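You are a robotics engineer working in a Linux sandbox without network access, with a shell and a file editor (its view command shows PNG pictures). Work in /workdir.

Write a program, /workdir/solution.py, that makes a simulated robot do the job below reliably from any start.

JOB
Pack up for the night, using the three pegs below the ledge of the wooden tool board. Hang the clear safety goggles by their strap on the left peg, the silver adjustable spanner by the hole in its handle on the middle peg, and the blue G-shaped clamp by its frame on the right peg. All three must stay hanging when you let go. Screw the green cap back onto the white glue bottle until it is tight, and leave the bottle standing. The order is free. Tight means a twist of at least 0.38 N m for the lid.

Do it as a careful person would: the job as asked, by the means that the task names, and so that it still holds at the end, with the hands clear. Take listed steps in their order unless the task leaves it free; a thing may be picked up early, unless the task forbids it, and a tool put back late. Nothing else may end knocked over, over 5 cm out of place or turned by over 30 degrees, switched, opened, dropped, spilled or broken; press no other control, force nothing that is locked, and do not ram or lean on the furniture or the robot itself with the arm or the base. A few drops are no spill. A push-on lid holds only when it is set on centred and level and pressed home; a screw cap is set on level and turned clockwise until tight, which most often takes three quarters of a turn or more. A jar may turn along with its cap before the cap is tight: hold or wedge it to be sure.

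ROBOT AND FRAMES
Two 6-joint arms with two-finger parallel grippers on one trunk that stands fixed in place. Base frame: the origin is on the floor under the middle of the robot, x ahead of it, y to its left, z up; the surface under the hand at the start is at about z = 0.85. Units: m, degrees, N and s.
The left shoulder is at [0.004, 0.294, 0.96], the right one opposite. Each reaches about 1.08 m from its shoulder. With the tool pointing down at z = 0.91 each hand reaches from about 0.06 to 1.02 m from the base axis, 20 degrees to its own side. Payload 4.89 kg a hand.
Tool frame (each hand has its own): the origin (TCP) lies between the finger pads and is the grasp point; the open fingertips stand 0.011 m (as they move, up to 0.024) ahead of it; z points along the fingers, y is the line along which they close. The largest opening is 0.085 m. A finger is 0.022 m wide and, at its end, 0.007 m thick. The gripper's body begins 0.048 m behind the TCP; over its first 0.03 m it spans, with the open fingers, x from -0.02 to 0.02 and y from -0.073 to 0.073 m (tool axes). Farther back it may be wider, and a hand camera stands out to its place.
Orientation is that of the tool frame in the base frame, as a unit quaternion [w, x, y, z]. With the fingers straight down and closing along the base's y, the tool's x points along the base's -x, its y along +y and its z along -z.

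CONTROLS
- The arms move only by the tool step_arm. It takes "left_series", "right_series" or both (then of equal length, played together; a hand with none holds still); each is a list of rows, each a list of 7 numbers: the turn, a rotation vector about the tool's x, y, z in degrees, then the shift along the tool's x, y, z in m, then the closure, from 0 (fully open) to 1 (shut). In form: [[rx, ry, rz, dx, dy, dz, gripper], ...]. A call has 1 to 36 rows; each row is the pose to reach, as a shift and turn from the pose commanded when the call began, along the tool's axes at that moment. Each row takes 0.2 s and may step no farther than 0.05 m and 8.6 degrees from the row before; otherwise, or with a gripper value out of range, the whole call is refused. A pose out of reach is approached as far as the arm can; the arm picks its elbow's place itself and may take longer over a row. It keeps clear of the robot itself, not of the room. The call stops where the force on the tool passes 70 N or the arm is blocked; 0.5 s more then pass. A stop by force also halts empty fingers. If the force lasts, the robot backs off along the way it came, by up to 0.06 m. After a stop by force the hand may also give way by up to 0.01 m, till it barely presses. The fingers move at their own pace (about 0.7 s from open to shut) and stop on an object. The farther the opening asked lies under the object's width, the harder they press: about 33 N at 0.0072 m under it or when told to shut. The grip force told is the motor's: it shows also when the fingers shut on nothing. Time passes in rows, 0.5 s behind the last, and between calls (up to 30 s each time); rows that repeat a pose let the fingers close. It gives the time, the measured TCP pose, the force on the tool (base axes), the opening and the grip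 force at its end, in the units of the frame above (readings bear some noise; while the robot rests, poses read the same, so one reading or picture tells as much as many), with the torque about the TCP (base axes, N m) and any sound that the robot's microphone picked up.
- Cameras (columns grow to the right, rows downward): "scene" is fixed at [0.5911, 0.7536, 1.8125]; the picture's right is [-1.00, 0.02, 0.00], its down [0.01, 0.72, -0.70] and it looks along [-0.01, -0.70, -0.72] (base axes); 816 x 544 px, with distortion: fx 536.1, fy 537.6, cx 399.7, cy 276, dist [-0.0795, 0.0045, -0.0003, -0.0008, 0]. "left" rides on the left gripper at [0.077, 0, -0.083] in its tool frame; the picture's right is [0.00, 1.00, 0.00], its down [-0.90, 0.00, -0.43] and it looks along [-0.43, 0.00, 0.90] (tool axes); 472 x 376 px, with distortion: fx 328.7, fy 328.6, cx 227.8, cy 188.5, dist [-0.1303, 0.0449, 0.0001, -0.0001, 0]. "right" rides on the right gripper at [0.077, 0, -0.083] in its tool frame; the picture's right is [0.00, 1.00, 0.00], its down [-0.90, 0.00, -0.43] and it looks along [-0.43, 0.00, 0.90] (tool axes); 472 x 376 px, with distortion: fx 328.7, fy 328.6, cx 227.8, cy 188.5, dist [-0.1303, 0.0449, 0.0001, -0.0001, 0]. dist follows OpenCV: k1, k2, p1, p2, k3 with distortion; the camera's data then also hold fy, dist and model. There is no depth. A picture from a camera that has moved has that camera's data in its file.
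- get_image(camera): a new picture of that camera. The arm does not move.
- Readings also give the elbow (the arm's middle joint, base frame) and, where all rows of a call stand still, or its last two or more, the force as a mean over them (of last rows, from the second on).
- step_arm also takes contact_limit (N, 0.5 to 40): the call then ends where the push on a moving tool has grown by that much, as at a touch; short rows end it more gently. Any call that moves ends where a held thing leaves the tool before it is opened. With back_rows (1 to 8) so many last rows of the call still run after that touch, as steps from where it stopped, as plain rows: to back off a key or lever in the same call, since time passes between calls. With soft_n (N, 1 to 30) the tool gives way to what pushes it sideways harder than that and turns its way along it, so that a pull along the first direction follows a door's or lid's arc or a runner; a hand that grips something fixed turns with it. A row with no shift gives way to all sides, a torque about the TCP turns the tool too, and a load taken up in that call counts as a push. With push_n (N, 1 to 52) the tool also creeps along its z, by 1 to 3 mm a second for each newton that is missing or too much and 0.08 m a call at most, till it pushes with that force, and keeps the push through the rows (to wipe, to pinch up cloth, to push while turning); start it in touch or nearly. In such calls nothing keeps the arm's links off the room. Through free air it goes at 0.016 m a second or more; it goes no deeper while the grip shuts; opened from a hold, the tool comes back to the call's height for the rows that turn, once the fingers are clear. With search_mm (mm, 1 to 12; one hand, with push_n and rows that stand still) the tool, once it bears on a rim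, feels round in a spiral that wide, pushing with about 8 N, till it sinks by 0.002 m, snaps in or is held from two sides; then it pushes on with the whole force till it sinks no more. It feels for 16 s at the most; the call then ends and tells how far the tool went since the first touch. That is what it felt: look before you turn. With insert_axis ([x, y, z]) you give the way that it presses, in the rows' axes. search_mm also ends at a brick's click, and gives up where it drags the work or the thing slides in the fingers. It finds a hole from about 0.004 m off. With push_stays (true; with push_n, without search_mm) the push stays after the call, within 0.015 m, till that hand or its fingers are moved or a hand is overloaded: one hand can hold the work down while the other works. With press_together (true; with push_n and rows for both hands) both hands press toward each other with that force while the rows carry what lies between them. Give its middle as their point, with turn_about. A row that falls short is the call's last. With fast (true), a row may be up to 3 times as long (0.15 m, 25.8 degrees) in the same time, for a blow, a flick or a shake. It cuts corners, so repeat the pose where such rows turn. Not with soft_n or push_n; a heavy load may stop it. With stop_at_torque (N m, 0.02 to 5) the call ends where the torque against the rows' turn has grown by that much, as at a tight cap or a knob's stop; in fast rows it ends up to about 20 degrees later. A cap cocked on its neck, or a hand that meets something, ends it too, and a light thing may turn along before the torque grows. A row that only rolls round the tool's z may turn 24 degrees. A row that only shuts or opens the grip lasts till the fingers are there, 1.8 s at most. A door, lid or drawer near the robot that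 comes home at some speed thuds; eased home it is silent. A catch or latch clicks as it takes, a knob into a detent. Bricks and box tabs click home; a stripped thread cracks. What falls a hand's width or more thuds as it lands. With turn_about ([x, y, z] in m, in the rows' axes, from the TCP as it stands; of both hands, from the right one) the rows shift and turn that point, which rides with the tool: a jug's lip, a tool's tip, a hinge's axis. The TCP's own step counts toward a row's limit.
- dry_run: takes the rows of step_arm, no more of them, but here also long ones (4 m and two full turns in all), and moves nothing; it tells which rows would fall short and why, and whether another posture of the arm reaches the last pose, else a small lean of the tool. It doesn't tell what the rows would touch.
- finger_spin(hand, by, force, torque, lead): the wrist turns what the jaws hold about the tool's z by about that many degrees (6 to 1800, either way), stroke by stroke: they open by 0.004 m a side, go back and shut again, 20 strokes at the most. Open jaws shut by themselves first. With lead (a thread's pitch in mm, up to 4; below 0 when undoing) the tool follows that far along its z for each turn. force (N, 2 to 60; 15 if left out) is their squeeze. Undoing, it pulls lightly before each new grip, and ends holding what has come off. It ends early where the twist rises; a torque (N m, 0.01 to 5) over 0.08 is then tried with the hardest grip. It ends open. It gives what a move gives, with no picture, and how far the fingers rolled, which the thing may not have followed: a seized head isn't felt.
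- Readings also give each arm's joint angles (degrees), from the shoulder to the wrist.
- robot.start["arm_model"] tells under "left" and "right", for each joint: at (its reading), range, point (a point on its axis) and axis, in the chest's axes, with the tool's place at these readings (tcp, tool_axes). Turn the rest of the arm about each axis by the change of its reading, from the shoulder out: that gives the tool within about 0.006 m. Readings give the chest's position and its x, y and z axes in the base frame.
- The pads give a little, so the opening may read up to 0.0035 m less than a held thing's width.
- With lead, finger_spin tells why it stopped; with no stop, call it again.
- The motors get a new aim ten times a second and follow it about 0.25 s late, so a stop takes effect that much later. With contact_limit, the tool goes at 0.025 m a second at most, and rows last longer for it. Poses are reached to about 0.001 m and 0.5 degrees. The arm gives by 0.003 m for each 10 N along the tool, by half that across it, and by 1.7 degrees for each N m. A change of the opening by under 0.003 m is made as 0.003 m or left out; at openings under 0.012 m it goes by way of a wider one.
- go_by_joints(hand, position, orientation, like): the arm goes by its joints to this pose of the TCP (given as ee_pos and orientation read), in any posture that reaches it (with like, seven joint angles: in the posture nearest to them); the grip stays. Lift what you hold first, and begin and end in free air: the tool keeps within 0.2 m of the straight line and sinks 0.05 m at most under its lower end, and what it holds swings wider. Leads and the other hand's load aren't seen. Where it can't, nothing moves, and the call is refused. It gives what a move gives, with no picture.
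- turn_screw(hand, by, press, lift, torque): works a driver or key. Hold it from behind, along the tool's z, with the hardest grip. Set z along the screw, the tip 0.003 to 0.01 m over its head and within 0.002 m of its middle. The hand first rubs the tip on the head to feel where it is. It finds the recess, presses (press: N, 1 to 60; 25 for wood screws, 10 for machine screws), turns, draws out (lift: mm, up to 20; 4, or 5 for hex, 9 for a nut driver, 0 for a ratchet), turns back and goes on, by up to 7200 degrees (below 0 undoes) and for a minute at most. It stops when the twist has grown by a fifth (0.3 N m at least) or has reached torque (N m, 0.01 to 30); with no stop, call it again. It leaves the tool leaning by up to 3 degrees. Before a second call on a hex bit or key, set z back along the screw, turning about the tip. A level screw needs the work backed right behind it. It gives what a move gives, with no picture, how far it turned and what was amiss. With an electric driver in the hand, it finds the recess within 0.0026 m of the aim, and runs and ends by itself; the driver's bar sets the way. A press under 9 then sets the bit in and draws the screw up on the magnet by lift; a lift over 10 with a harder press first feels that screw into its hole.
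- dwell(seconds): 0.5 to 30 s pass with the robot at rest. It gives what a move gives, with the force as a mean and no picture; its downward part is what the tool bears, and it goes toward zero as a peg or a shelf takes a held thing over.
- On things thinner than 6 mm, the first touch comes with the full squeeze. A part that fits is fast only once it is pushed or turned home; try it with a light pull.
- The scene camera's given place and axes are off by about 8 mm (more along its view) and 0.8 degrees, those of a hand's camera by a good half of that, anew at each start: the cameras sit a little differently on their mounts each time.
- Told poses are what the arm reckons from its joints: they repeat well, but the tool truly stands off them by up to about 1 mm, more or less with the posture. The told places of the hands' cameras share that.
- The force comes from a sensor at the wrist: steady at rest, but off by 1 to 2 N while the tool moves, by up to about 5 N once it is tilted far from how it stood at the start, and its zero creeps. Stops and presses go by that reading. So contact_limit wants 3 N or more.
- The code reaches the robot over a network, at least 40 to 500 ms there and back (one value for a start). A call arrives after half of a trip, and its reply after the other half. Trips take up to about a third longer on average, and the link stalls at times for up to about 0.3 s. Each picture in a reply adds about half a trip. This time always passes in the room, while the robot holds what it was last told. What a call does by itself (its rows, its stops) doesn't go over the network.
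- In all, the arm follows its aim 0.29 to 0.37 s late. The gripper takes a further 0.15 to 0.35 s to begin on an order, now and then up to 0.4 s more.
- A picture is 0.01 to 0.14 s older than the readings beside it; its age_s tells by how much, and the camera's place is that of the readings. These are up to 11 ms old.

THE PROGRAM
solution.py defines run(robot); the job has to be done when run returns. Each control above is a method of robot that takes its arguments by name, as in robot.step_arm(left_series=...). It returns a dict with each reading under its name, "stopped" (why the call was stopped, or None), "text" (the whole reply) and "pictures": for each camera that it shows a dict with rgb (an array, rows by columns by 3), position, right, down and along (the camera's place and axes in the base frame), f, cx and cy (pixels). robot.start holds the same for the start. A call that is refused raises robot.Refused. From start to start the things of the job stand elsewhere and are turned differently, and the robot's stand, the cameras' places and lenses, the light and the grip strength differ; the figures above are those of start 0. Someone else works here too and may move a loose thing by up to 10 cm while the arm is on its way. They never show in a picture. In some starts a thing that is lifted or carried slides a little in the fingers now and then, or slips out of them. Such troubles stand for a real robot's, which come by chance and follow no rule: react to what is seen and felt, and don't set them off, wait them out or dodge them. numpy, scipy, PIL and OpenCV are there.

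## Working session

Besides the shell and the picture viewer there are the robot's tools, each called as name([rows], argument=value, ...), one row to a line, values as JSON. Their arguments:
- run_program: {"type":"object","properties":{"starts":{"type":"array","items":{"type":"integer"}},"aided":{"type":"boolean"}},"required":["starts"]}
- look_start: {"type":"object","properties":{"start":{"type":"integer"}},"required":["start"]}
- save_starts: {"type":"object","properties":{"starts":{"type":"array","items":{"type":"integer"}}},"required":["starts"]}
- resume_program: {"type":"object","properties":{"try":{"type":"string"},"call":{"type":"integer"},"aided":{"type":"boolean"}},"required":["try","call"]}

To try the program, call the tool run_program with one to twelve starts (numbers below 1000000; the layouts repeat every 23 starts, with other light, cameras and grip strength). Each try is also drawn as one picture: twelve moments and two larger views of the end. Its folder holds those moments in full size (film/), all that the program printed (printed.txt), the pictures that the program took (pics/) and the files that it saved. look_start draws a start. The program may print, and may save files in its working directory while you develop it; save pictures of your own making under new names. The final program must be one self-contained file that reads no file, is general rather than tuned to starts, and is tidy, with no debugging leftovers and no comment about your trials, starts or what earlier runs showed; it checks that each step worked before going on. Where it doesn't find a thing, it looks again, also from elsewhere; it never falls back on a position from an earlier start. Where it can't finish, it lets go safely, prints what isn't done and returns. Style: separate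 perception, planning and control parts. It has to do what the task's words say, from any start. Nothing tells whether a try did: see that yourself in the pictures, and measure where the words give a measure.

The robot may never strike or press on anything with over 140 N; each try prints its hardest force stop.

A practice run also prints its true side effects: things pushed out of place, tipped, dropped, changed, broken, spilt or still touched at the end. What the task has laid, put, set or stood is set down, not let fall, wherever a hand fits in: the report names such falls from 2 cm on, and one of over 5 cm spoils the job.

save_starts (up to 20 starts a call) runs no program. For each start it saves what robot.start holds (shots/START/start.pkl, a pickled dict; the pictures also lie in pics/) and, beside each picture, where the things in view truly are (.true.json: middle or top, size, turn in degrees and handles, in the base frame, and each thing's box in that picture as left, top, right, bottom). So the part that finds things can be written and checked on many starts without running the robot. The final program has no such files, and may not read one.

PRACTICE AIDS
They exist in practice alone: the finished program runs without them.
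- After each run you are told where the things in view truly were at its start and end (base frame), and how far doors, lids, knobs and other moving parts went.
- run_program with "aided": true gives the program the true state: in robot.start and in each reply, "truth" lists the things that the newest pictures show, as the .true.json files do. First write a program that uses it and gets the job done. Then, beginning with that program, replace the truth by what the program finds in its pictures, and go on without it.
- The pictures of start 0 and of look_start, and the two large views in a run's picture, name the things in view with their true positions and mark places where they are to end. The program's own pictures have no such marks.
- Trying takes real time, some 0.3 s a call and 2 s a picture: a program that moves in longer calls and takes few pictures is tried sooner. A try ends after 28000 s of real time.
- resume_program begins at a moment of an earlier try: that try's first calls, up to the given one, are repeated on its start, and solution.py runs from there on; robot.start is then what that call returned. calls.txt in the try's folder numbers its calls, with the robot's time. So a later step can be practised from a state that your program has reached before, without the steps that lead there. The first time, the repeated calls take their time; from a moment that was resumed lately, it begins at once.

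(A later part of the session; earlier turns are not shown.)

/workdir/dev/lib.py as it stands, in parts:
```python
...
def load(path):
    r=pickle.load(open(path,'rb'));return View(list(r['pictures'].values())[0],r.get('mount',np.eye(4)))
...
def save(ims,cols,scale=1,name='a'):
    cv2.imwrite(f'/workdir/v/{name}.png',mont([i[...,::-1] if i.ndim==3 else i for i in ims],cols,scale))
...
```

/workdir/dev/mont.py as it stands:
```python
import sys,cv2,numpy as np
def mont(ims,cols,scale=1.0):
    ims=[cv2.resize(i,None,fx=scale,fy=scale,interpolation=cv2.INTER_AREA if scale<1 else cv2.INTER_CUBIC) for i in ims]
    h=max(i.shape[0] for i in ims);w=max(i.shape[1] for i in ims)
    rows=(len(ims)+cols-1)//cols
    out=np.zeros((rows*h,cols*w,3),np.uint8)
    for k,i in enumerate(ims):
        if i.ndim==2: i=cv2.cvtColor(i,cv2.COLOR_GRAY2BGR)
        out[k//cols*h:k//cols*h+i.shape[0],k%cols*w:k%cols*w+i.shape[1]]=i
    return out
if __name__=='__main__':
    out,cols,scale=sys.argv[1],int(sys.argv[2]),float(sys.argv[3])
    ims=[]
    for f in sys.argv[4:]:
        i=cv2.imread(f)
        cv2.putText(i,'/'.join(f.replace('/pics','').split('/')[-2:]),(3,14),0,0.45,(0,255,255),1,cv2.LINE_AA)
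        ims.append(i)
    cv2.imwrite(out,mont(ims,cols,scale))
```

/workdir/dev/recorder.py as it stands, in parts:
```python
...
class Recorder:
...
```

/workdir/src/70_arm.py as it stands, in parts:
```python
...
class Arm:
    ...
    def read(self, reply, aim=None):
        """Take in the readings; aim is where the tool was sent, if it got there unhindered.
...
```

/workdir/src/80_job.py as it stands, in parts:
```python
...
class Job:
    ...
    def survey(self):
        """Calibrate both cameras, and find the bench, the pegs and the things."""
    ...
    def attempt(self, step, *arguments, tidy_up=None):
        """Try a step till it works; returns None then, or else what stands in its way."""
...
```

View /workdir/v/a.png

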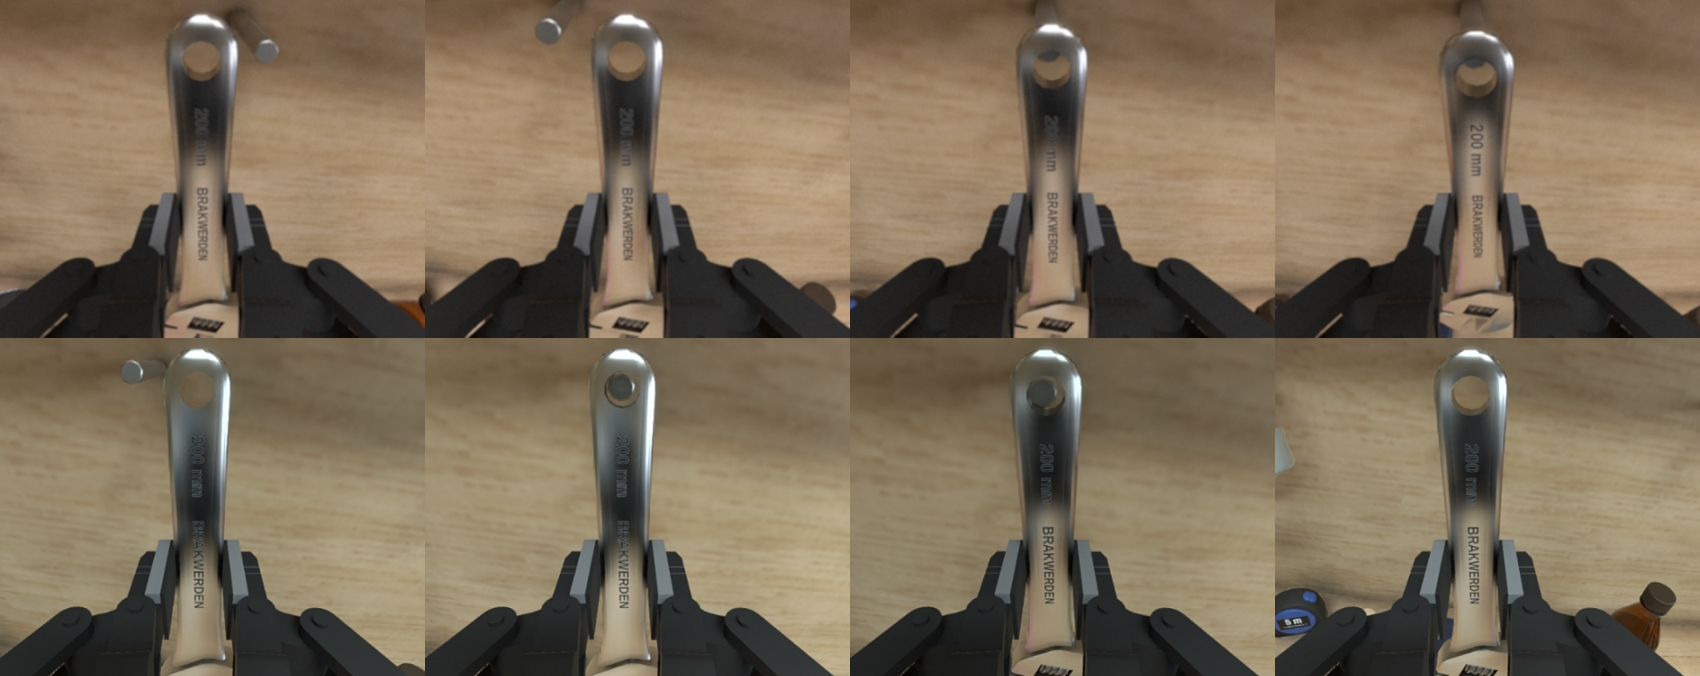

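```bash
cd /workdir && sed -n 120,200p src/60_planning.py; grep -n "def plan_hang" -B22 -A32 src/60_planning.py; grep -n "def hand_balls" -A22 src/50_kinematics.py;  grep -n "def fingertips" -A6 src/*.py; grep -n "GOGGLES" -B14 -A8 src/35_shapes.py | sed -n 1,70p
```

```text
# ======================================================================================
# Planning: grasps, and poses at the pegs
# ======================================================================================

@dataclass
class Handling:
    """How a thing is gripped and hung."""

    opening: float              # of the fingers round it
    widths: tuple               # least and most that they read when they hold it
    peg: int = 0
    depth: float = 0.0          # how far it goes onto the peg
    entry: tuple = (0, 0, 0)    # the middle of its opening, where the peg goes through
    pitch: float = 0.0          # how it leans from square to the peg when it hangs
    roll: float = 0.0           # and how it is turned round the peg
    ground_gap: float = 0.0     # between the bench and the fingertips that grip it


HANDLING = {
    "goggles": Handling(0.034, (0.002, 0.012), 0, 0.034, (-0.022, 0, 0), pitch=-7),
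    "spanner": Handling(0.04, (0.015, 0.026), 1, 0.03),
    "clamp": Handling(0.046, (0.018, 0.027), 2, 0.038, (-0.02, -0.006, 0), pitch=-3, roll=-4),
    "cap": Handling(0.05, (0.026, 0.033), ground_gap=0.0013),
    "bottle": Handling(OPEN, (0.053, 0.063)),
}


def grasps(shape, mount):
    """The upright tool's poses in a thing's frame, best first, with the fingertips on the bench."""
    def on_bench(x_axis, point):
        height = fingertips(HANDLING[shape.name].opening) - shape.height
        return frame(-Z, x_axis, [*point[:2], height])

    if shape.name == "spanner":
        # The camera is to look almost straight through the hole.
        return [on_bench(X, [0.006 - (CAMERA_ON_TOOL @ mount)[0, 3], 0])]
    if shape.name == "clamp":
        y = -0.0275 if shape.flipped else 0.0275
        return [on_bench(way, [x, y]) for way in (X, -X) for x in (-0.06, -0.07, -0.048, -0.038)]
    if shape.name == "goggles":
        spots = [(angle, *strap_point(angle)) for angle in (43, -43, 55, -55, 33, -33)]
        return [on_bench(np.sign(angle) * np.cross(outward, Z), point)
                for angle, point, outward in spots]
    return [on_bench(heading(yaw), [0, 0]) for yaw in range(0, 360, 15)]


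def plan_pick(kinematics, mount, sighting, room):
    """The best clearance from the other things, and the grasp that has it. None if out of reach.

    The grasp is given twice: as the hand comes, and as it is once the pads have squared the thing.
    """
    shape, best = sighting.shape, None
    carried, obstacles = hand_balls(HANDLING[shape.name].opening), room.balls(but=[shape.name])
    spare = (HANDLING[shape.name].opening - HANDLING[shape.name].widths[1]) / 2
    for askew, aside in ((0, 0), (8, 0), (-8, 0), (0, spare), (0, -spare)):
        for rank, grasp in enumerate(grasps(shape, mount)):
            coming = grasp @ pose(rot(Z, askew), aside * Y)
            T = sighting.T @ coming
            if any(is_near(T, barred, 0.004, 12) for barred in room.barred):
                continue
            stops = [room.over(T, CARRY_HEIGHT), T]
            path = kinematics.follow(stops + [T @ QUARTER_TURN] if shape.round else stops)
            if path is None or clearance(kinematics, path[-1:], carried, []) < 0:
                continue
            margin = clearance(kinematics, path, carried, obstacles)
            worth = min(margin, 0.03) - (0.0002 if shape.round else 0.002) * rank
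            if best is None or worth > best[0]:
                best = worth, margin, coming, grasp
        if best:
            return best[1:]
    return None


def plan_put_down(shape, source, room):
    """Where to set a thing down: at its source, unless that is on the very edge of the bench."""
    if room.before_pegs(Sighting(shape, source).middle) < BENCH_EDGE - 0.02:
        return source
    return max((shifted(source, 0.12 * heading(yaw)) for yaw in (0, 25, -25)),
               key=lambda T: min(apart(placed(T, shape.balls), room.balls()), 0.04))
186-            margin = clearance(kinematics, path, carried, obstacles)
187-            worth = min(margin, 0.03) - (0.0002 if shape.round else 0.002) * rank
188-            if best is None or worth > best[0]:
189-                best = worth, margin, coming, grasp
190-        if best:
191-            return best[1:]
192-    return None
193-
194-
195-def plan_put_down(shape, source, room):
196-    """Where to set a thing down: at its source, unless that is on the very edge of the bench."""
197-    if room.before_pegs(Sighting(shape, source).middle) < BENCH_EDGE - 0.02:
198-        return source
199-    return max((shifted(source, 0.12 * heading(yaw)) for yaw in (0, 25, -25)),
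200-               key=lambda T: min(apart(placed(T, shape.balls), room.balls()), 0.04))
201-
202-
203-PICK_MARGIN = 0.008
204-QUARTER_TURN = pose(rot(Z, 90))
205-STAND_OFF = 0.15
206-
207-
208:def plan_hang(kinematics, peg, shape, grasp, wrist=None):
209-    """The pose in which to hang a thing: as it hangs by itself, or as near as the arm can.
210-
211-    Given the wrist's present angle, poses that need a long turn of it count for less.
212-    """
213-    how, best = HANDLING[shape.name], (np.inf, None)
214-    options = itertools.product((0, 5, -5, 8, -8, 12, -12, 17, -17, 24, -24),
215-                                (0, 3, -3, 6, -6), (0, -3, -6))
216-    for askew, roll, yaw, pitch in sorted((abs(roll) + 3 * np.hypot(yaw, pitch), roll, yaw, pitch)
217-                                          for roll, yaw, pitch in options):
218-        if askew >= best[0]:
219-            break
220-        turn = rot(X, yaw) @ rot(Y, how.pitch + pitch) @ rot(Z, natural_roll(shape) + roll)
221-        hung = peg @ pose(turn, [0, 0, -how.depth])
222-        near = shifted(hung, (how.depth + 0.03) * peg[:3, 2])
223-        stops = [hung, hung @ pose(p=-entry_point(shape)), shifted(near, 0.03 * peg[:3, 1]),
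224-                 shifted(near, -0.03 * peg[:3, 1]), before_peg(peg, shape, hung)]
225-        path = kinematics.follow([T @ grasp for T in stops], 0.1)
226-        if path:
227-            cost = askew + (0 if wrist is None else 0.04 * abs(path[0][5] - wrist))
228-            best = min(best, (cost, hung), key=lambda option: option[0])
229-    return best[1]
230-
231-
232-def before_peg(peg, shape, hung):
233-    """Where a thing is carried to first: clear of the board, and not in line with its peg."""
234-    return shifted(hung, peg[:3, :3] @ [0, 0.02, HANDLING[shape.name].depth + STAND_OFF])
235-
236-
237-def natural_roll(shape):
238-    return HANDLING[shape.name].roll * (-1 if shape.flipped else 1)
239-
240-
18:def hand_balls(gap):
19-    """The room that the gripper and its camera take, in the tool's frame."""
20-    y, tip = gap / 2, fingertips(gap)
21-    finger = np.r_[*[beads([(x, y + 0.005, tip - 0.006), (x, y + 0.007, tip - 0.035)], 0.008)
22-                     for x in (-0.005, 0.005)],
23-                   beads([(0, y + 0.016, tip - 0.05), (0, 0.054, -0.075)], 0.019)]
24-    return np.r_[finger, finger * [1, -1, 1, 1],
25-                 beads([(0, -0.018, -0.068), (0, 0.018, -0.068)], 0.022),
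26-                 beads([(0, 0, -0.115), (0, 0, -0.2)], 0.04, 0.5),
27-                 beads([(-0.044, 0, -0.094), (-0.044, 0, -0.108)], 0.021),
28-                 beads([(0.05, 0, -0.118), (0.08, 0, -0.099)], (0.012, 0.02))]
29-
30-
31-def apart(some, others):
32-    """The least distance between two sets of balls."""
33-    if not len(some) or not len(others):
34-        return np.inf
35-    return (cdist(some[:, :3], others[:, :3]) - some[:, 3:] - others[:, 3]).min()
36-
37-
38-class Kinematics:
39-    """Forward and inverse kinematics of one arm, from the robot's own arm model."""
40-
src/50_kinematics.py:13:def fingertips(gap):
src/50_kinematics.py-14-    """How far ahead of the TCP the fingertips stand at an opening."""
src/50_kinematics.py-15-    return 0.011 + 0.057 * (np.sqrt(1 - ((gap / 2 - 0.005) / 0.057) ** 2) - 0.755)
src/50_kinematics.py-16-
src/50_kinematics.py-17-
src/50_kinematics.py-18-def hand_balls(gap):
src/50_kinematics.py-19-    """The room that the gripper and its camera take, in the tool's frame."""
99-    strap = np.r_[middle + 0.003 * outward, (middle - 0.003 * outward)[::-1]][:, :2]
100-    lens = np.r_[arc((-0.075, 0), (0.075, 0.074), 100, 260),
101-                 arc((-0.082, 0), (0.024, 0.066), 260, 100)]
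102-    balls = np.r_[beads(middle, 0.011),
103-                  *[beads(level(arc((-0.075, 0), (0.055, 0.064), 100, 260), z), 0.022)
104-                    for z in (0.01, 0.045)]]
105-    return Shape("goggles", 0.01, [Patch(blueness, strap, 0.008), Patch(coolness, lens, 0.055)],
106-                 Outline(middle, outward, ridge=True), strap_cue, balls)
107-
108-
109-def disc_corners(radius):
110-    return circle(radius)[:, :2]
111-
112-
113:SPANNER, CLAMP, GOGGLES = spanner_shape(), clamp_shape(), goggles_shape()
114-CAP_RADIUS, CAP_HEIGHT, NECK_HEIGHT, CLOSED_HEIGHT = 0.015, 0.016, 0.168, 0.172
115-CAP = Shape("cap", 0.0, [Patch(greenness, disc_corners(CAP_RADIUS), 0.014)],
116-            Outline.disc(0.0143, centre=(0, 0, CAP_HEIGHT)), greenness,
117-            np.array([[0, 0, 0.008, 0.017]]), round=True)
118-BOTTLE = Shape("bottle", 0.0,
119-               [Patch(darkness, disc_corners(0.0105), NECK_HEIGHT, 0.004),
120-                Patch(greenness, disc_corners(0.03), 0.05, 0.02),
121-                Patch(greenness, disc_corners(0.03), 0.09, 0.02)],
```

```bash
cd /workdir && sed -n 58,80p runs/050_start3192/calls.txt | tr '\n' ';'; echo; sed -n 56,80p runs/050_start3000/calls.txt | tr '\n' ';'; echo; for f in runs/03[4-9]*/log.txt runs/04*/log.txt; do grep -H "hanging goggles" $f | head -1 | cut -c1-120; done | head -70
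```

```text
58 128.5 s step_arm;59 128.5 s get_image;60 129.8 s step_arm;61 136.1 s step_arm;62 137.7 s step_arm;63 140.7 s step_arm;64 142.5 s step_arm;65 144.1 s step_arm;66 146.4 s step_arm;67 148.1 s step_arm;68 149.1 s step_arm;69 151.1 s dwell;70 151.2 s get_image;71 157.6 s step_arm;72 159.3 s step_arm;73 159.4 s get_image;74 162.3 s step_arm;75 163.2 s step_arm;76 163.3 s get_image;77 165.5 s step_arm;78 165.6 s get_image;79 167.3 s step_arm;80 167.3 s get_image;
56 135.7 s step_arm;57 135.9 s get_image;58 137.3 s step_arm;59 138.3 s step_arm;60 138.5 s get_image;61 141.0 s step_arm;62 141.2 s get_image;63 142.6 s step_arm;64 148.9 s step_arm;65 150.5 s step_arm;66 153.9 s step_arm;67 155.3 s step_arm;68 157.0 s step_arm;69 159.4 s step_arm;70 161.2 s step_arm;71 162.3 s step_arm;72 164.5 s dwell;73 164.8 s get_image;74 172.4 s step_arm;75 172.6 s get_image;76 176.3 s step_arm;77 177.3 s step_arm;78 177.5 s get_image;79 179.9 s step_arm;80 180.2 s get_image;
runs/035_start713/log.txt:c73 t168 v25 hanging goggles 1.0000 [ 0.0015 -0.0006 -0.0413] @[1.0122 0.2988 1.224 ] 175.6
runs/035_start715/log.txt:c74 t187 v25 hanging goggles 1.0000 [ 0.001  -0.0018 -0.0414] @[1.0098 0.246  1.227 ] 175.2
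runs/035_start716/log.txt:c74 t190 v25 hanging goggles 1.0000 [-0.     -0.0012 -0.0354] @[1.0597 0.2976 1.2249] 179.0
runs/035_start717/log.txt:c73 t169 v25 hanging goggles 1.0000 [ 0.0011 -0.0016 -0.0302] @[1.0018 0.2484 1.227 ] 179.6
runs/035_start718/log.txt:c74 t168 v25 hanging goggles 1.0000 [ 0.0019 -0.0018 -0.0279] @[1.0047 0.248  1.227 ] 178.7
runs/035_start720/log.txt:c73 t165 v25 hanging goggles 1.0000 [ 0.0005 -0.0017 -0.0367] @[0.9575 0.2472 1.2257] 176.2
runs/035_start721/log.txt:c74 t190 v25 hanging goggles 1.0000 [ 0.0004 -0.0012 -0.0388] @[1.0115 0.1976 1.2248] 175.2
runs/035_start722/log.txt:c75 t195 v25 hanging goggles 1.0000 [ 0.0001 -0.001  -0.0413] @[1.0113 0.1991 1.2243] 174.4
runs/035_start724/log.txt:c74 t155 v25 hanging goggles 1.0000 [ 0.0024  0.0009 -0.0301] @[0.9997 0.2489 1.2272] -174.8
runs/035_start727/log.txt:c74 t178 v25 hanging goggles 1.0000 [ 0.0008 -0.0017 -0.0368] @[1.0091 0.2974 1.2254] 178.0
runs/035_start730/log.txt:c74 t165 v25 hanging goggles 1.0000 [ 0.0014 -0.0011 -0.0352] @[1.0592 0.2979 1.2241] 178.6
runs/035_start734/log.txt:c75 t186 v25 hanging goggles 1.0000 [ 0.0009 -0.0008 -0.0375] @[1.0079 0.2484 1.2278] 178.1
runs/037_start1204/log.txt:c100 t398 v29 hanging goggles 1.0000 [ 0.0007  0.0021 -0.0353] @[1.0083 0.2008 1.225 ] -168.7
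runs/039_start808/log.txt:c125 t280 v38 hanging goggles 1.0000 [ 0.0007 -0.002  -0.0379] @[1.0597 0.2963 1.2261] 176.4
runs/041_start810/log.txt:c183 t360 v59 hanging goggles 1.0000 [ 0.0019 -0.0002 -0.0423] @[1.0168 0.2493 1.2257] 174.6
runs/043_start1204/log.txt:c88 t206 v31 hanging goggles 1.0000 [ 0.0017 -0.0005 -0.0297] @[1.0025 0.1983 1.2266] -177.2
runs/043_start1324/log.txt:c75 t176 v25 hanging goggles 1.0000 [ 0.0008 -0.0015 -0.0317] @[1.0057 0.1976 1.2258] 179.8
runs/043_start812/log.txt:c73 t154 v25 hanging goggles 1.0000 [ 0.0015 -0.0021 -0.0381] @[0.9599 0.2476 1.2261] 175.9
runs/043_start814/log.txt:c89 t185 v30 hanging goggles 1.0000 [ 0.0005 -0.0017 -0.0368] @[1.0099 0.1972 1.2255] 179.8
runs/044_start1324/log.txt:c194 t558 v57 hanging goggles 1.0000 [ 0.0009 -0.0008 -0.0261] @[1.0002 0.1983 1.2263] -176.9
```

```bash
cd /workdir && cat > solution.py <<'EOF'
import numpy as np
def run(robot):
    def show(tag):
        for cam in ("left", "scene"):
            r = robot.get_image(camera=cam)
            o = [o for o in r.get("truth") or [] if "goggles" in o["name"]]
            if o:
                print(tag, cam, o[0]["centre"], o[0]["yaw"], o[0].get("tilt"))
                break
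    s = robot.start
    print(s["left_ee_pos"], s["left_orientation"], s["left_finger_gap"], s["left_ft_force"])
    show("lowered")
    def play(rows):
        r = robot.step_arm(left_series=rows); print("  ", r["left_ee_pos"], r["left_finger_gap"], r["left_ft_force"]); return r
    g = 1 - (s["left_finger_gap"] + 0.008) / 0.085
    play([[0, 0, 0, 0, 0, 0, g]]); show("eased")
    g = 1 - 0.044 / 0.085
    play([[0, 0, 0, 0, 0, 0, g]]); show("open")
    for k in range(3):
        play([[0, 0, 0, 0, 0, -0.005 * (i + 1), g] for i in range(3)]); show("back")
    robot.dwell(seconds=2); show("end")
EOF
```

```text
(no output)
```

resume_program(try="050_start3192", call=63, aided=true)

```text
start 3192: the program ran to its end; ended at 151 s after 13 calls; force stops 0; side effects: none; picture: runs/051_start3192/film.png
truly, at the start (base frame, m): g clamp middle [0.351, -0.459, 0.863], turned -48.0 degrees; right peg top [1.01, -0.3, 1.229], turned -90.0 degrees; adjustable spanner middle [0.408, -0.088, 0.858], turned 36.0 degrees; middle peg top [1.01, -0.05, 1.229], turned -90.0 degrees; safety goggles middle [0.338, 0.156, 0.887], turned -174.0 degrees; left peg top [1.01, 0.2, 1.229], turned -90.0 degrees; glue bottle middle [0.428, -0.256, 0.934], turned -106.0 degrees; lid middle [0.33, -0.25, 0.858], turned -90.0 degrees
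truly, at the end (base frame, m): g clamp middle [0.351, -0.459, 0.863], turned -48.0 degrees; right peg top [1.01, -0.3, 1.229], turned -90.0 degrees; adjustable spanner middle [0.408, -0.088, 0.858], turned 36.0 degrees; middle peg top [1.01, -0.05, 1.229], turned -90.0 degrees; safety goggles middle [0.979, 0.2, 1.153], turned -94.0 degrees; left peg top [1.01, 0.2, 1.229], turned -90.0 degrees; glue bottle middle [0.428, -0.256, 0.934], turned -106.0 degrees; spirit level middle [0.998, 0.2, 1.386], turned -89.0 degrees; hand brush middle [0.88, 0.299, 0.889], turned -90.0 degrees; tape measure middle [0.99, 0.16, 0.883], turned -70.0 degrees; pencil middle [0.98, 0.31, 0.854], turned -82.0 degrees; oak rail middle [0.57, -0.5, 0.865], turned -97.0 degrees; wooden mallet middle [0.75, 0.31, 0.88], turned -87.0 degrees; rubber stamp middle [0.97, 0.05, 0.889], turned -102.0 degrees; spring clamp middle [1.02, -0.137, 1.372], turned -90.0 degrees; walnut board middle [0.6, -0.24, 0.861], turned -82.0 degrees
truly, parts that move: right dowel slides from 0 (shut) to 14 (open) mm: 0 at the start, 0 to 0 on the way, 0 at the end; left dowel slides from 0 (shut) to 14 (open) mm: 0 at the start, 0 to 0 on the way, 0 at the end; drill stop button slides from 0 (shut) to 4 (open) mm: -0 at the start, -0 to -0 on the way, -0 at the end; drill guard turns from 0 (shut) to 100 (open) degrees: 0 at the start, 0 to 0 on the way, 0 at the end; drill feed lever turns from 0 (shut) to 100 (open) degrees: -0 at the start, -0 to -0 on the way, -0 at the end; drill start button slides from 0 (shut) to 4 (open) mm: -0 at the start, -0 to -0 on the way, -0 at the end; drill chuck turns from 0 (shut) to 360 (open) degrees: 0 at the start, 0 to 0 on the way, 0 at the end; drill quill slides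 from 0 (shut) to 60 (open) mm: -0 at the start, -0 to -0 on the way, -0 at the end
[0.9954, 0.2537, 1.221] [-0.326, 0.643, -0.299, 0.625] 0.0046 [2.7, 2.5, 0.4]
lowered left [0.973, 0.202, 1.154] -95.0 95
   [0.9954, 0.2537, 1.2213] 0.0129 [2.2, 2.5, -0.4]
eased left [0.978, 0.201, 1.153] -94.0 99
   [0.9954, 0.2537, 1.2213] 0.0441 [2.2, 2.3, -0.3]
open left [0.979, 0.2, 1.153] -94.0 99
   [0.9812, 0.2531, 1.2217] 0.0441 [2.4, 2.7, -0.7]
back left [0.979, 0.2, 1.153] -94.0 99
   [0.9658, 0.2524, 1.2215] 0.0441 [2.6, 2.6, -0.9]
back left [0.979, 0.2, 1.153] -94.0 100
   [0.9508, 0.2517, 1.2211] 0.0441 [2.0, 2.8, -0.8]
back left [0.979, 0.2, 1.153] -94.0 100
end left [0.979, 0.2, 1.153] -94.0 100
```

```bash
cd /workdir && cp dev/final_v4.py solution.py && ls runs/051_start3192/pics | grep png | tr '\n' ' '
```

```text
080_left.png 082_left.png 085_left.png 087_left.png 089_left.png 091_left.png 093_left.png 
```

```bash
cd /workdir && python3 -c "
exec(open('dev/lib.py').read())
ims=[]
for r,ks in (('050_start3192',(71,73)),('051_start3192',(80,85))):
    for k in ks: ims.append(cv2.imread(f'runs/{r}/pics/{k:03d}_left.png')[...,::-1])
for r in ('047_start2019','047_start1995'):
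  fs=[f for f in sorted(glob.glob(f'runs/{r}/pics/*_left.png')) if (lambda j:j['position'][0]>0.7 and j['position'][1]>0.1 and abs(j['along'][2])<0.8)(json.load(open(f[:-4]+'.json')))]
  print(fs)
  for f in fs[-3:-1]: ims.append(cv2.imread(f)[...,::-1])
save(ims,4,0.9)
for f in ('runs/050_start3192/pics/073_left.json','runs/051_start3192/pics/080_left.json'): print(open(f).read()[:400])
"; grep -n "def measure_in_hand" -A16 src/40_measure.py; grep -n "def goggles_shape" -B22 -A6 src/35_shapes.py; grep -h -E "inhand goggles|truth safety|lowered goggles|hang goggles" runs/035_start713/log.txt runs/035_start718/log.txt | cut -c1-200
```

```text
['runs/047_start2019/pics/071_left.png', 'runs/047_start2019/pics/075_left.png', 'runs/047_start2019/pics/077_left.png', 'runs/047_start2019/pics/090_left.png']
['runs/047_start1995/pics/074_left.png', 'runs/047_start1995/pics/076_left.png', 'runs/047_start1995/pics/089_left.png']
{"position": [0.8457, 0.1947, 1.2886], "right": [0.0177, -0.6047, -0.7962], "down": [-0.4373, 0.7116, -0.5501], "along": [0.8992, 0.3579, -0.2518], "f": 328.7, "cx": 227.8, "cy": 188.5, "fy": 328.6, "dist": [-0.1303, 0.0449, 0.0001, -0.0001, 0], "model": "radial", "age_s": 0.024}
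{"position": [0.9148, 0.189, 1.2673], "right": [0.0216, -0.6079, -0.7937], "down": [-0.4671, 0.6958, -0.5456], "along": [0.8839, 0.3826, -0.269], "f": 328.7, "cx": 227.8, "cy": 188.5, "fy": 328.6, "dist": [-0.1303, 0.0449, 0.0001, -0.0001, 0], "model": "radial", "age_s": 0.048}
44:def measure_in_hand(view, shape, grasp):
45-    """The tool's pose in the frame of the thing it holds, and the share of the outline seen.
46-
47-    Between the pads a thing can slide along them, and swing about the line that they close along.
48-    """
49-    if shape.name == "spanner":
50-        # Its polished edges mirror whatever is round them; the hole is what can be trusted.
51-        outline, slack, reaches = HOLE, [0.004, 0.001, 0, 0, 3, 0], (6, 3, 2)
52-    else:
53-        outline, slack, reaches = shape.outline, [0.004, 0.001, 0.002, 0.5, 3, 1], (20, 10, 5, 3, 3)
54-    pads = view.tool @ pose(p=[0, 0, 0.018])
55-    slips = itertools.product(np.arange(-0.028, 0.0121, 0.004), (0, -12, 12, -24, 24))
56-    best = (grasp, 0)
57-    for slide, swing in sorted(slips, key=lambda slip: abs(slip[0]) + 0.001 * abs(slip[1])):
58-        slip = pads @ pose(rot(Y, swing), slide * X) @ inverse(pads)
59-        guess = slip @ view.tool @ inverse(grasp)
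60-        T, share = fit_outline([view], shape.cue, outline, guess, slack, reaches, pads)
75-    def side(radius):
76-        return np.r_[[(radius - 0.0105, -0.031)], arc((-0.0105, 0.0005), radius, 0, 90),
77-                     arc((-0.0805, 0.0005), radius, 90, 180), [(-0.0805 - radius, -0.031)]]
78-
79-    outline = Outline.along(side(0.038), 0.004) + Outline.along(side(0.016)[::-1], 0.004)
80-    balls = np.r_[beads(level(side(0.027)), 0.013),
81-                  beads([(-0.045, -0.0325, 0), (-0.165, -0.0325, 0)], 0.008),
82-                  beads([(-0.165, -0.06, 0), (-0.165, 0.003, 0)], 0.006)]
83-    screw = np.array([(-0.128, -0.0285), (-0.161, -0.0285), (-0.161, 0), (-0.168, 0),
84-                      (-0.168, -0.058), (-0.161, -0.058), (-0.161, -0.0365), (-0.128, -0.0365)])
85-    patches = [Patch(blueness, np.r_[side(0.038), side(0.016)[::-1]]),
86-               Patch(coolness, screw, rim=0.006, weight=0.3)]
87-    return Shape("clamp", 0.01, patches, outline, blueness, balls, two_faced=True)
88-
89-
90-def strap_point(angle):
91-    """The middle of the goggles' strap and its way out of the loop, 0 degrees at the back."""
92-    c, s = np.cos(np.radians(angle)), np.sin(np.radians(angle))
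93-    point = np.array([0.066 * c - 0.058, 0.081 * s, 0.024 * (1 - c)])
94-    return point, unit([0.081 * c, 0.066 * s, 0])
95-
96-
97:def goggles_shape():
98-    middle, outward = map(np.array, zip(*[strap_point(a) for a in range(-100, 101, 4)]))
99-    strap = np.r_[middle + 0.003 * outward, (middle - 0.003 * outward)[::-1]][:, :2]
100-    lens = np.r_[arc((-0.075, 0), (0.075, 0.074), 100, 260),
101-                 arc((-0.082, 0), (0.024, 0.066), 260, 100)]
102-    balls = np.r_[beads(middle, 0.011),
103-                  *[beads(level(arc((-0.075, 0), (0.055, 0.064), 100, 260), z), 0.022)
c0 t0 v0    truth safety goggles [344. 216. 887. -92.   1.]
c53 t130 v21    truth safety goggles [342. 216. 917. -93.   1.]
c54 t133 v21    truth safety goggles [ 342.  216. 1202.  -93.    1.]
c54 t133 v21 hang goggles left [-0. -7.  0.] [ -5.5578  47.8895  63.0749 202.9744  85.0019 127.404 ]
c55 t137 v21    truth safety goggles [ 797.  318. 1165.  -89.   93.]
c57 t138 v22 inhand goggles 1.0000 [ 0.0008 -0.0014  0.0035] [-0.0271 -2.9594  0.1155] 0.0053 @[0.8153 0.3168 1.2374] 174.5
c57 t138 v22 hang goggles left [-0. -7.  0.] [ -4.7229  47.6174  62.1228 199.932   88.1753 127.1644]
c58 t140 v22    truth safety goggles [ 801.  317. 1168.  -87.   91.]
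c60 t141 v23 inhand goggles 1.0000 [-0.0009  0.0001  0.0011] [ 0.0183 -1.5018  0.1481] 0.0053 @[0.819  0.3169 1.2398] 172.3
c61 t144 v23    truth safety goggles [ 922.  299. 1179.  -85.   90.]
c62 t144 v24 inhand goggles 1.0000 [ 0.0001 -0.0004  0.0015] [-0.0207 -1.1728  0.1037] 0.0053 @[0.9381 0.2985 1.251 ] 178.8
c63 t145 v24    truth safety goggles [ 933.  299. 1179.  -84.   90.]
c64 t152 v24    truth safety goggles [ 987.  300. 1173.  -84.   90.]
c65 t154 v24    truth safety goggles [ 987.  300. 1160.  -84.   90.]
c66 t156 v24    truth safety goggles [ 987.  299. 1154.  -84.   89.]
c66 t156 v24 lowered goggles [ 0.0012  0.0004 -0.0334]
c67 t158 v24    truth safety goggles [1001.  301. 1151. -103.   95.]
c0 t0 v0    truth safety goggles [344. 163. 887.  83.   1.]
c52 t124 v21    truth safety goggles [347. 161. 887.  81.   0.]
c53 t126 v21    truth safety goggles [347. 161. 917.  81.   1.]
c54 t129 v21    truth safety goggles [ 347.  161. 1203.   81.    1.]
c54 t129 v21 hang goggles left [ 0. -7.  0.] [ -1.5784  49.6746  59.5506 201.2356  88.445  127.2795]
c55 t136 v21    truth safety goggles [ 752.  222. 1151. -104.   76.]
c56 t138 v21    truth safety goggles [ 799.  272. 1164.  -90.   93.]
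c58 t139 v22 inhand goggles 0.9333 [ 0.0037 -0.0021  0.0037] [-0.0666 -2.3424 -0.1071] 0.0045 @[0.822  0.2712 1.237 ] 176.3
c58 t139 v22 hang goggles left [ 0. -7.  0.] [ -0.7989  49.5612  58.1956 198.294   91.0469 127.3629]
c59 t140 v22    truth safety goggles [ 801.  268. 1170.  -88.   91.]
c61 t141 v23 inhand goggles 0.9333 [-0.0001  0.0002  0.0009] [ 0.0229 -1.6178  0.0455] 0.0045 @[0.8255 0.2692 1.2417] 170.5
c62 t144 v23    truth safety goggles [ 922.  248. 1181.  -87.   91.]
c63 t144 v24 inhand goggles 0.9333 [-0.0001 -0.0002  0.0015] [-0.0049 -1.6351  0.1256] 0.0045 @[0.9432 0.2484 1.2523] 175.6
c64 t146 v24    truth safety goggles [ 933.  248. 1181.  -86.   89.]
c65 t152 v24    truth safety goggles [ 987.  249. 1176.  -86.   89.]
c66 t153 v24    truth safety goggles [ 988.  249. 1163.  -86.   89.]
c67 t157 v24    truth safety goggles [ 987.  248. 1153.  -86.   89.]
c67 t157 v24 lowered goggles [-0.001   0.0001 -0.0333]
c68 t159 v24    truth safety goggles [1002.  248. 1151.  -95.   99.]
```

View /workdir/v/a.png

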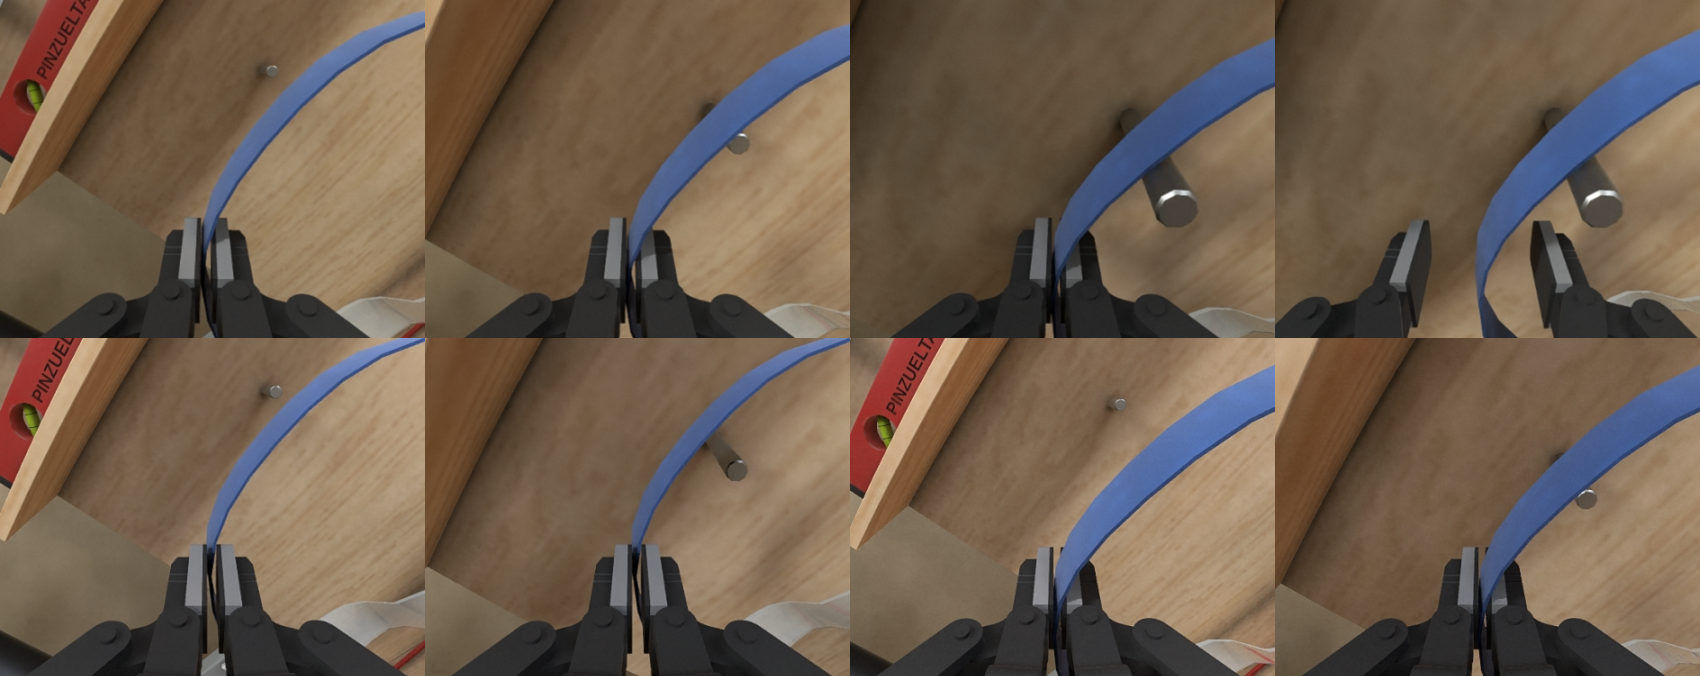

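```bash
cd /workdir && cat src/30_fit.py | sed -n 1,158p; sed -n 44,68p src/40_measure.py; sed -n '/^def rv/,$p' dev/lib.py; grep -n "def strap_cue" -A6 src/*.py; grep -n "def blueness" -A6 src/*.py; sed -n '/^class View/,/^def /p' src/20_camera.py | head -70
dev/build.sh; cat >> solution.py <<'EOF'


def run(robot):
    robot = Recorder(robot)
    job = Job(robot)
    job.survey()
    print(job.attempt(job.hang, "goggles", tidy_up=job.recover))
EOF
```

```text
# ======================================================================================
# Perception: colour cues and outline fitting
# ======================================================================================

def log_colours(view, blur=0.7):
    return np.log(cv2.GaussianBlur(view.rgb.astype(np.float32), (0, 0), blur) + 10)


def coolness(view, blur=0.7):
    """Blue against red: below 0 on wood, near 0 on bare metal, far above 0 on blue paint."""
    colours = log_colours(view, blur)
    return colours[..., 2] - colours[..., 0]


def blueness(view):
    colours = log_colours(view)
    return np.clip(colours[..., 2] - colours[..., :2].max(-1) + 0.2, 0, 0.5) * 2


def greenness(view):
    colours = log_colours(view)
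    return np.clip(colours[..., 1] - np.maximum(colours[..., 0], colours[..., 2] - 0.1) + 0.1,
                   0, 0.4) * 2.5


def lightness(view):
    return log_colours(view).mean(-1)


def darkness(view):
    return -lightness(view)


def strap_cue(view):
    """Bands that are both bluer than what lies round them and darker in red."""
    def stands_out(image):
        return cv2.morphologyEx(image, cv2.MORPH_TOPHAT, np.ones((61, 61), np.uint8))

    both = np.minimum(stands_out(coolness(view)), stands_out(-log_colours(view)[..., 0]))
    return np.clip(both - 0.15, 0, 0.3) / 0.3


def contrast(view):
    """Two channels in which a metal's edge shows, be it by lightness or by colour."""
    return np.dstack([lightness(view), 3 * coolness(view)])


@dataclass
class Outline:
    """Points on a thing's edge in its own frame, and the way out of the thing at each."""

    points: np.ndarray
    outward: np.ndarray
    ridge: bool = False         # the points run along the middle of a band instead

    @classmethod
    def along(cls, corners, spacing, z=0.0):
        """The outline along a polyline that has the thing to its left."""
        corners = np.asarray(corners, float)
        run = np.r_[0, np.cumsum(np.linalg.norm(np.diff(corners, axis=0), axis=1))]
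        at = np.arange(spacing / 2, run[-1], spacing)
        points = np.stack([np.interp(at, run, c) for c in corners.T], -1)
        way = np.diff(corners, axis=0)[np.searchsorted(run, at) - 1]
        way /= np.linalg.norm(way, axis=1, keepdims=True)
        return cls(np.c_[points, np.full(len(at), z)], np.c_[way[:, 1], -way[:, 0], 0 * at])

    @classmethod
    def disc(cls, radius, count=36, centre=(0, 0, 0)):
        return cls(circle(radius, count, centre), circle(1, count))

    def __add__(self, other):
        return Outline(np.r_[self.points, other.points], np.r_[self.outward, other.outward])

    def inverted(self):
        return Outline(self.points, -self.outward)


def edge_strength(image, pixels, normals, offsets, ridge):
    """How strong an edge, or a ridge, lies across each normal at each offset (pixels) along it.

    In an image of one channel only a fall is an edge; in one of several, any change.
    """
    def at(shift):
        grid = pixels[:, None] + normals[:, None] * (offsets + shift)[:, None]
        return cv2.remap(image, grid.astype(np.float32), None, cv2.INTER_LINEAR,
                         borderMode=cv2.BORDER_REPLICATE)

    if ridge:
        shifts = np.arange(-24, 24.1, 1.0)
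        return sum(at(shift) * np.exp(-(shift / 10) ** 2) for shift in shifts) / 5
    fall = at(-1.0) - at(1.0)
    return np.linalg.norm(fall, axis=-1) if image.ndim == 3 else np.maximum(fall, 0)


def seen_outline(view, outline, T):
    """The pixels of an outline at pose T and its normals there."""
    pixels = view.project(apply(T, outline.points))
    along = view.project(apply(T, outline.points + 1e-4 * np.cross(Z, outline.outward))) - pixels
    out = view.project(apply(T, outline.points + 1e-4 * outline.outward)) - pixels
    normals = along[:, ::-1] * [1, -1]
    normals *= np.sign((normals * out).sum(1))[:, None]
    return pixels, normals / np.maximum(np.linalg.norm(normals, axis=1, keepdims=True), 1e-12)


def tempered(misses, scale):
    """Misses for a least squares fit in which those far above the scale hardly count."""
    return np.sign(misses) * scale * np.sqrt(np.log1p((misses / scale) ** 2))


def outline_share(views, images, outline, T):
    """The share of the visible outline that lies on an edge which stands out from those near it."""
    offsets = np.array([-7, -5.5, -4, -1, -0.5, 0, 0.5, 1, 4, 5.5, 7]) * (4 if outline.ridge else 1)
    found = visible = 0
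    for view, image in zip(views, images):
        strength = edge_strength(image, *seen_outline(view, outline, T), offsets, outline.ridge)
        beside = np.minimum(strength[:, :3].mean(1), strength[:, -3:].mean(1))
        shown = view.shows(apply(T, outline.points))
        found += (shown & (strength[:, 3:-3].max(1) > 0.06 + 2 * beside)).sum()
        visible += shown.sum()
    return found / max(visible, 15)


def fit_outline(views, cue, outline, T, slack, reaches=(6, 3, 2), pivot=None):
    """Move the pose T till the outline lies on edges of the cue in all the views.

    slack holds how far T is likely to be off, along (m) and about (degrees) the axes of the
    pivot, or its own. Returns the pose and the share of the visible outline that found an edge.
    """
    images = [view.image(cue) for view in views]
    slack = np.r_[slack[:3], np.radians(slack[3:])]
    pivot = T if pivot is None else pivot

    def moved(v):
        return pivot @ small_pose(v * slack) @ inverse(pivot) @ T

    def misses(v):
        points = apply(moved(v), outline.points)
        return np.concatenate([((view.project(points) - pixels) * normals).sum(1)
                               for view, (pixels, normals) in zip(views, targets)])

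    v = np.zeros(6)
    for reach in reaches:
        offsets = np.arange(-reach, reach + 0.01, 0.25)
        targets, visible, peaks = [], [], []
        for view, image in zip(views, images):
            pixels, normals = seen_outline(view, outline, moved(v))
            strength = edge_strength(image, pixels, normals, offsets, outline.ridge)
            best = (strength * np.exp(-0.3 * (offsets / reach) ** 2)).argmax(1)
            targets.append((pixels + normals * offsets[best, None], normals))
            visible.extend(view.shows(apply(moved(v), outline.points)))
            peaks.extend(strength[np.arange(len(best)), best])
        weights = np.clip(np.array(peaks) / 0.08 - 0.5, 0, 1) * visible
        scale = max(reach / 3, 0.7)
        v = optimize.least_squares(lambda v: np.r_[tempered(weights * misses(v), scale), v], v,
                                   max_nfev=15).x
    return moved(v), outline_share(views, images, outline, moved(v))
def measure_in_hand(view, shape, grasp):
    """The tool's pose in the frame of the thing it holds, and the share of the outline seen.

    Between the pads a thing can slide along them, and swing about the line that they close along.
    """
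    if shape.name == "spanner":
        # Its polished edges mirror whatever is round them; the hole is what can be trusted.
        outline, slack, reaches = HOLE, [0.004, 0.001, 0, 0, 3, 0], (6, 3, 2)
    else:
        outline, slack, reaches = shape.outline, [0.004, 0.001, 0.002, 0.5, 3, 1], (20, 10, 5, 3, 3)
    pads = view.tool @ pose(p=[0, 0, 0.018])
    slips = itertools.product(np.arange(-0.028, 0.0121, 0.004), (0, -12, 12, -24, 24))
    best = (grasp, 0)
    for slide, swing in sorted(slips, key=lambda slip: abs(slip[0]) + 0.001 * abs(slip[1])):
        slip = pads @ pose(rot(Y, swing), slide * X) @ inverse(pads)
        guess = slip @ view.tool @ inverse(grasp)
        T, share = fit_outline([view], shape.cue, outline, guess, slack, reaches, pads)
        if outline.ridge:
            share = min(share, strap_share(view, T))
        if share > best[1] and gap_between(T, guess)[1] < 12:
            best = inverse(T) @ view.tool, share
        if best[1] > 0.85:
            break
    return best

def rv(run,k):
    """recorded view k of a run"""
    f=sorted(glob.glob(f"/workdir/runs/{run}*/v{k:03d}.pkl"),key=len)[0];r=pickle.load(open(f,'rb'));p=dict(r['picture']);p['rgb']=cv2.imdecode(p['png'],1)
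    v=View(p,r['mount']);v.hand=r['hand'];v.truth=r['truth'];v.gap=r['gap'];return v
def rposes(run,k=None):
    P=pickle.load(open(sorted(glob.glob(f"/workdir/runs/{run}*/poses.pkl"),key=len)[0],'rb'));return [p for p in P if k is None or p[0]==k]
def draw(v,pts=None,scale=2,col=(255,0,0),im=None):
    if im is None: im=cv2.resize(v.rgb,None,fx=scale,fy=scale,interpolation=cv2.INTER_CUBIC)
    if pts is not None:
        for p in v.project(np.atleast_2d(pts)):
            if np.abs(p).max()<3000: cv2.circle(im,tuple(np.int32(np.round((p+0.5)*scale-0.5))),1,col,-1)
    return im
def crop(v,im,pt,half,scale):
    c=np.int32((v.project(pt)+0.5)*scale);im=cv2.copyMakeBorder(im,half,half,half,half,cv2.BORDER_CONSTANT);c=np.clip(c,0,[im.shape[1]-2*half,im.shape[0]-2*half]);return im[c[1]:c[1]+2*half,c[0]:c[0]+2*half]
def show(run,ks,cols=3,scale=1):
    ims=[]
    for k in ks:
        v=rv(run,k);im=draw(v,None,2)
        for _,what,name,T in rposes(run,k):
            if isinstance(name,str) and name in SHAPES: draw(v,apply(T,SHAPES[name].outline.points),2,im=im)
        cv2.putText(im,str(k),(5,30),0,1,(255,255,0),2);ims.append(im)
    save(ims,cols,scale/2)
TN={'spanner':'adjustable spanner','clamp':'g clamp','goggles':'safety goggles','bottle':'glue bottle','cap':'lid'}
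def vtruth(v): return {o['name']:o for o in (v.truth or []) if not(o['name']=='lid' and o['centre'][0]>0.8)}
def notes(run,what,name):
    return [(k,T) for k,w,n,T in rposes(run) if w==what and isinstance(n,str) and n==name]
def pv(run,k,hand,mount=np.eye(4)):
    """a view from the pics folder of a run"""
    f=f'/workdir/runs/{run}/pics/{k:03d}_{hand}';p=json.load(open(f+'.json'));p['rgb']=cv2.imread(f+'.png')[...,::-1].copy();return View(p,mount)
def pmount(run,hand):
    ks=sorted(int(os.path.basename(f)[:3]) for f in glob.glob(f'/workdir/runs/{run}/pics/*_{hand}.png'))[4:10]
    return calibrate([pv(run,k,hand) for k in ks],0.85)[0]
src/30_fit.py:36:def strap_cue(view):
src/30_fit.py-37-    """Bands that are both bluer than what lies round them and darker in red."""
src/30_fit.py-38-    def stands_out(image):
src/30_fit.py-39-        return cv2.morphologyEx(image, cv2.MORPH_TOPHAT, np.ones((61, 61), np.uint8))
src/30_fit.py-40-
src/30_fit.py-41-    both = np.minimum(stands_out(coolness(view)), stands_out(-log_colours(view)[..., 0]))
src/30_fit.py-42-    return np.clip(both - 0.15, 0, 0.3) / 0.3
src/30_fit.py:17:def blueness(view):
src/30_fit.py-18-    colours = log_colours(view)
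src/30_fit.py-19-    return np.clip(colours[..., 2] - colours[..., :2].max(-1) + 0.2, 0, 0.5) * 2
src/30_fit.py-20-
src/30_fit.py-21-
src/30_fit.py-22-def greenness(view):
src/30_fit.py-23-    colours = log_colours(view)
class View:
    """One picture of a hand's camera, with the place it was taken from."""

    def __init__(self, picture, mount):
        self.rgb = picture["rgb"]
        self.K = np.array([[picture["f"], 0, picture["cx"]],
                           [0, picture["fy"], picture["cy"]], [0, 0, 1.0]])
        self.dist = np.array(picture["dist"], float)
        self.told = frame(picture["along"], picture["right"], picture["position"])
        self.tool = self.told @ inverse(CAMERA_ON_TOOL)
        self.mount = mount
        self.images = {}
        self.burnt_out = cv2.erode(np.float32(self.rgb.min(-1) > 243), np.ones((5, 5)))

    def image(self, cue):
        if cue not in self.images:
            self.images[cue] = cue(self)
        return self.images[cue]

    @property
    def T(self):
        return self.told @ self.mount

    def normalised(self, pixels):
        pixels = np.asarray(pixels, float).reshape(-1, 1, 2)
        flat = cv2.undistortPointsIter(pixels, self.K, self.dist, None, None, (3, 20, 1e-6))
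        return np.c_[flat.reshape(-1, 2), np.ones(len(pixels))]

    def rays(self, pixels):
        rays = self.normalised(pixels) @ self.T[:3, :3].T
        return rays / np.linalg.norm(rays, axis=1, keepdims=True)

    def depth(self, points):
        return (np.asarray(points) - self.T[:3, 3]) @ self.T[:3, 2]

    def project(self, points):
        """The pixels of points; those behind or far beside the camera land off the picture."""
        local = apply(inverse(self.T), points)
        flat = local[..., :2] / np.maximum(local[..., 2:], 1e-4)
        r2 = np.minimum((flat * flat).sum(-1, keepdims=True), 2.0)
        bend = 1 + r2 * (self.dist[0] + r2 * (self.dist[1] + r2 * self.dist[4]))
        return flat * bend * np.diag(self.K)[:2] + self.K[:2, 2]

    def shows(self, points):
        """Which of the points lie in a part of the picture that can tell something."""
        pixels = self.project(points)
        inside = ((pixels > 2) & (pixels < [self.rgb.shape[1] - 3, FINGER_ROW])).all(-1)
        return inside & (self.sample(self.burnt_out, points) < 0.5)

    def sample(self, image, points):
        """The values of an image of this view where it shows the points."""
        pixels = self.project(points).astype(np.float32)
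        grid = pixels.reshape(-1, pixels.shape[-2], 2)
        values = cv2.remap(image, grid, None, cv2.INTER_LINEAR, borderMode=cv2.BORDER_REPLICATE)
        return values.reshape(pixels.shape[:-1] + image.shape[2:])


def triangulate(views, pixels):
```

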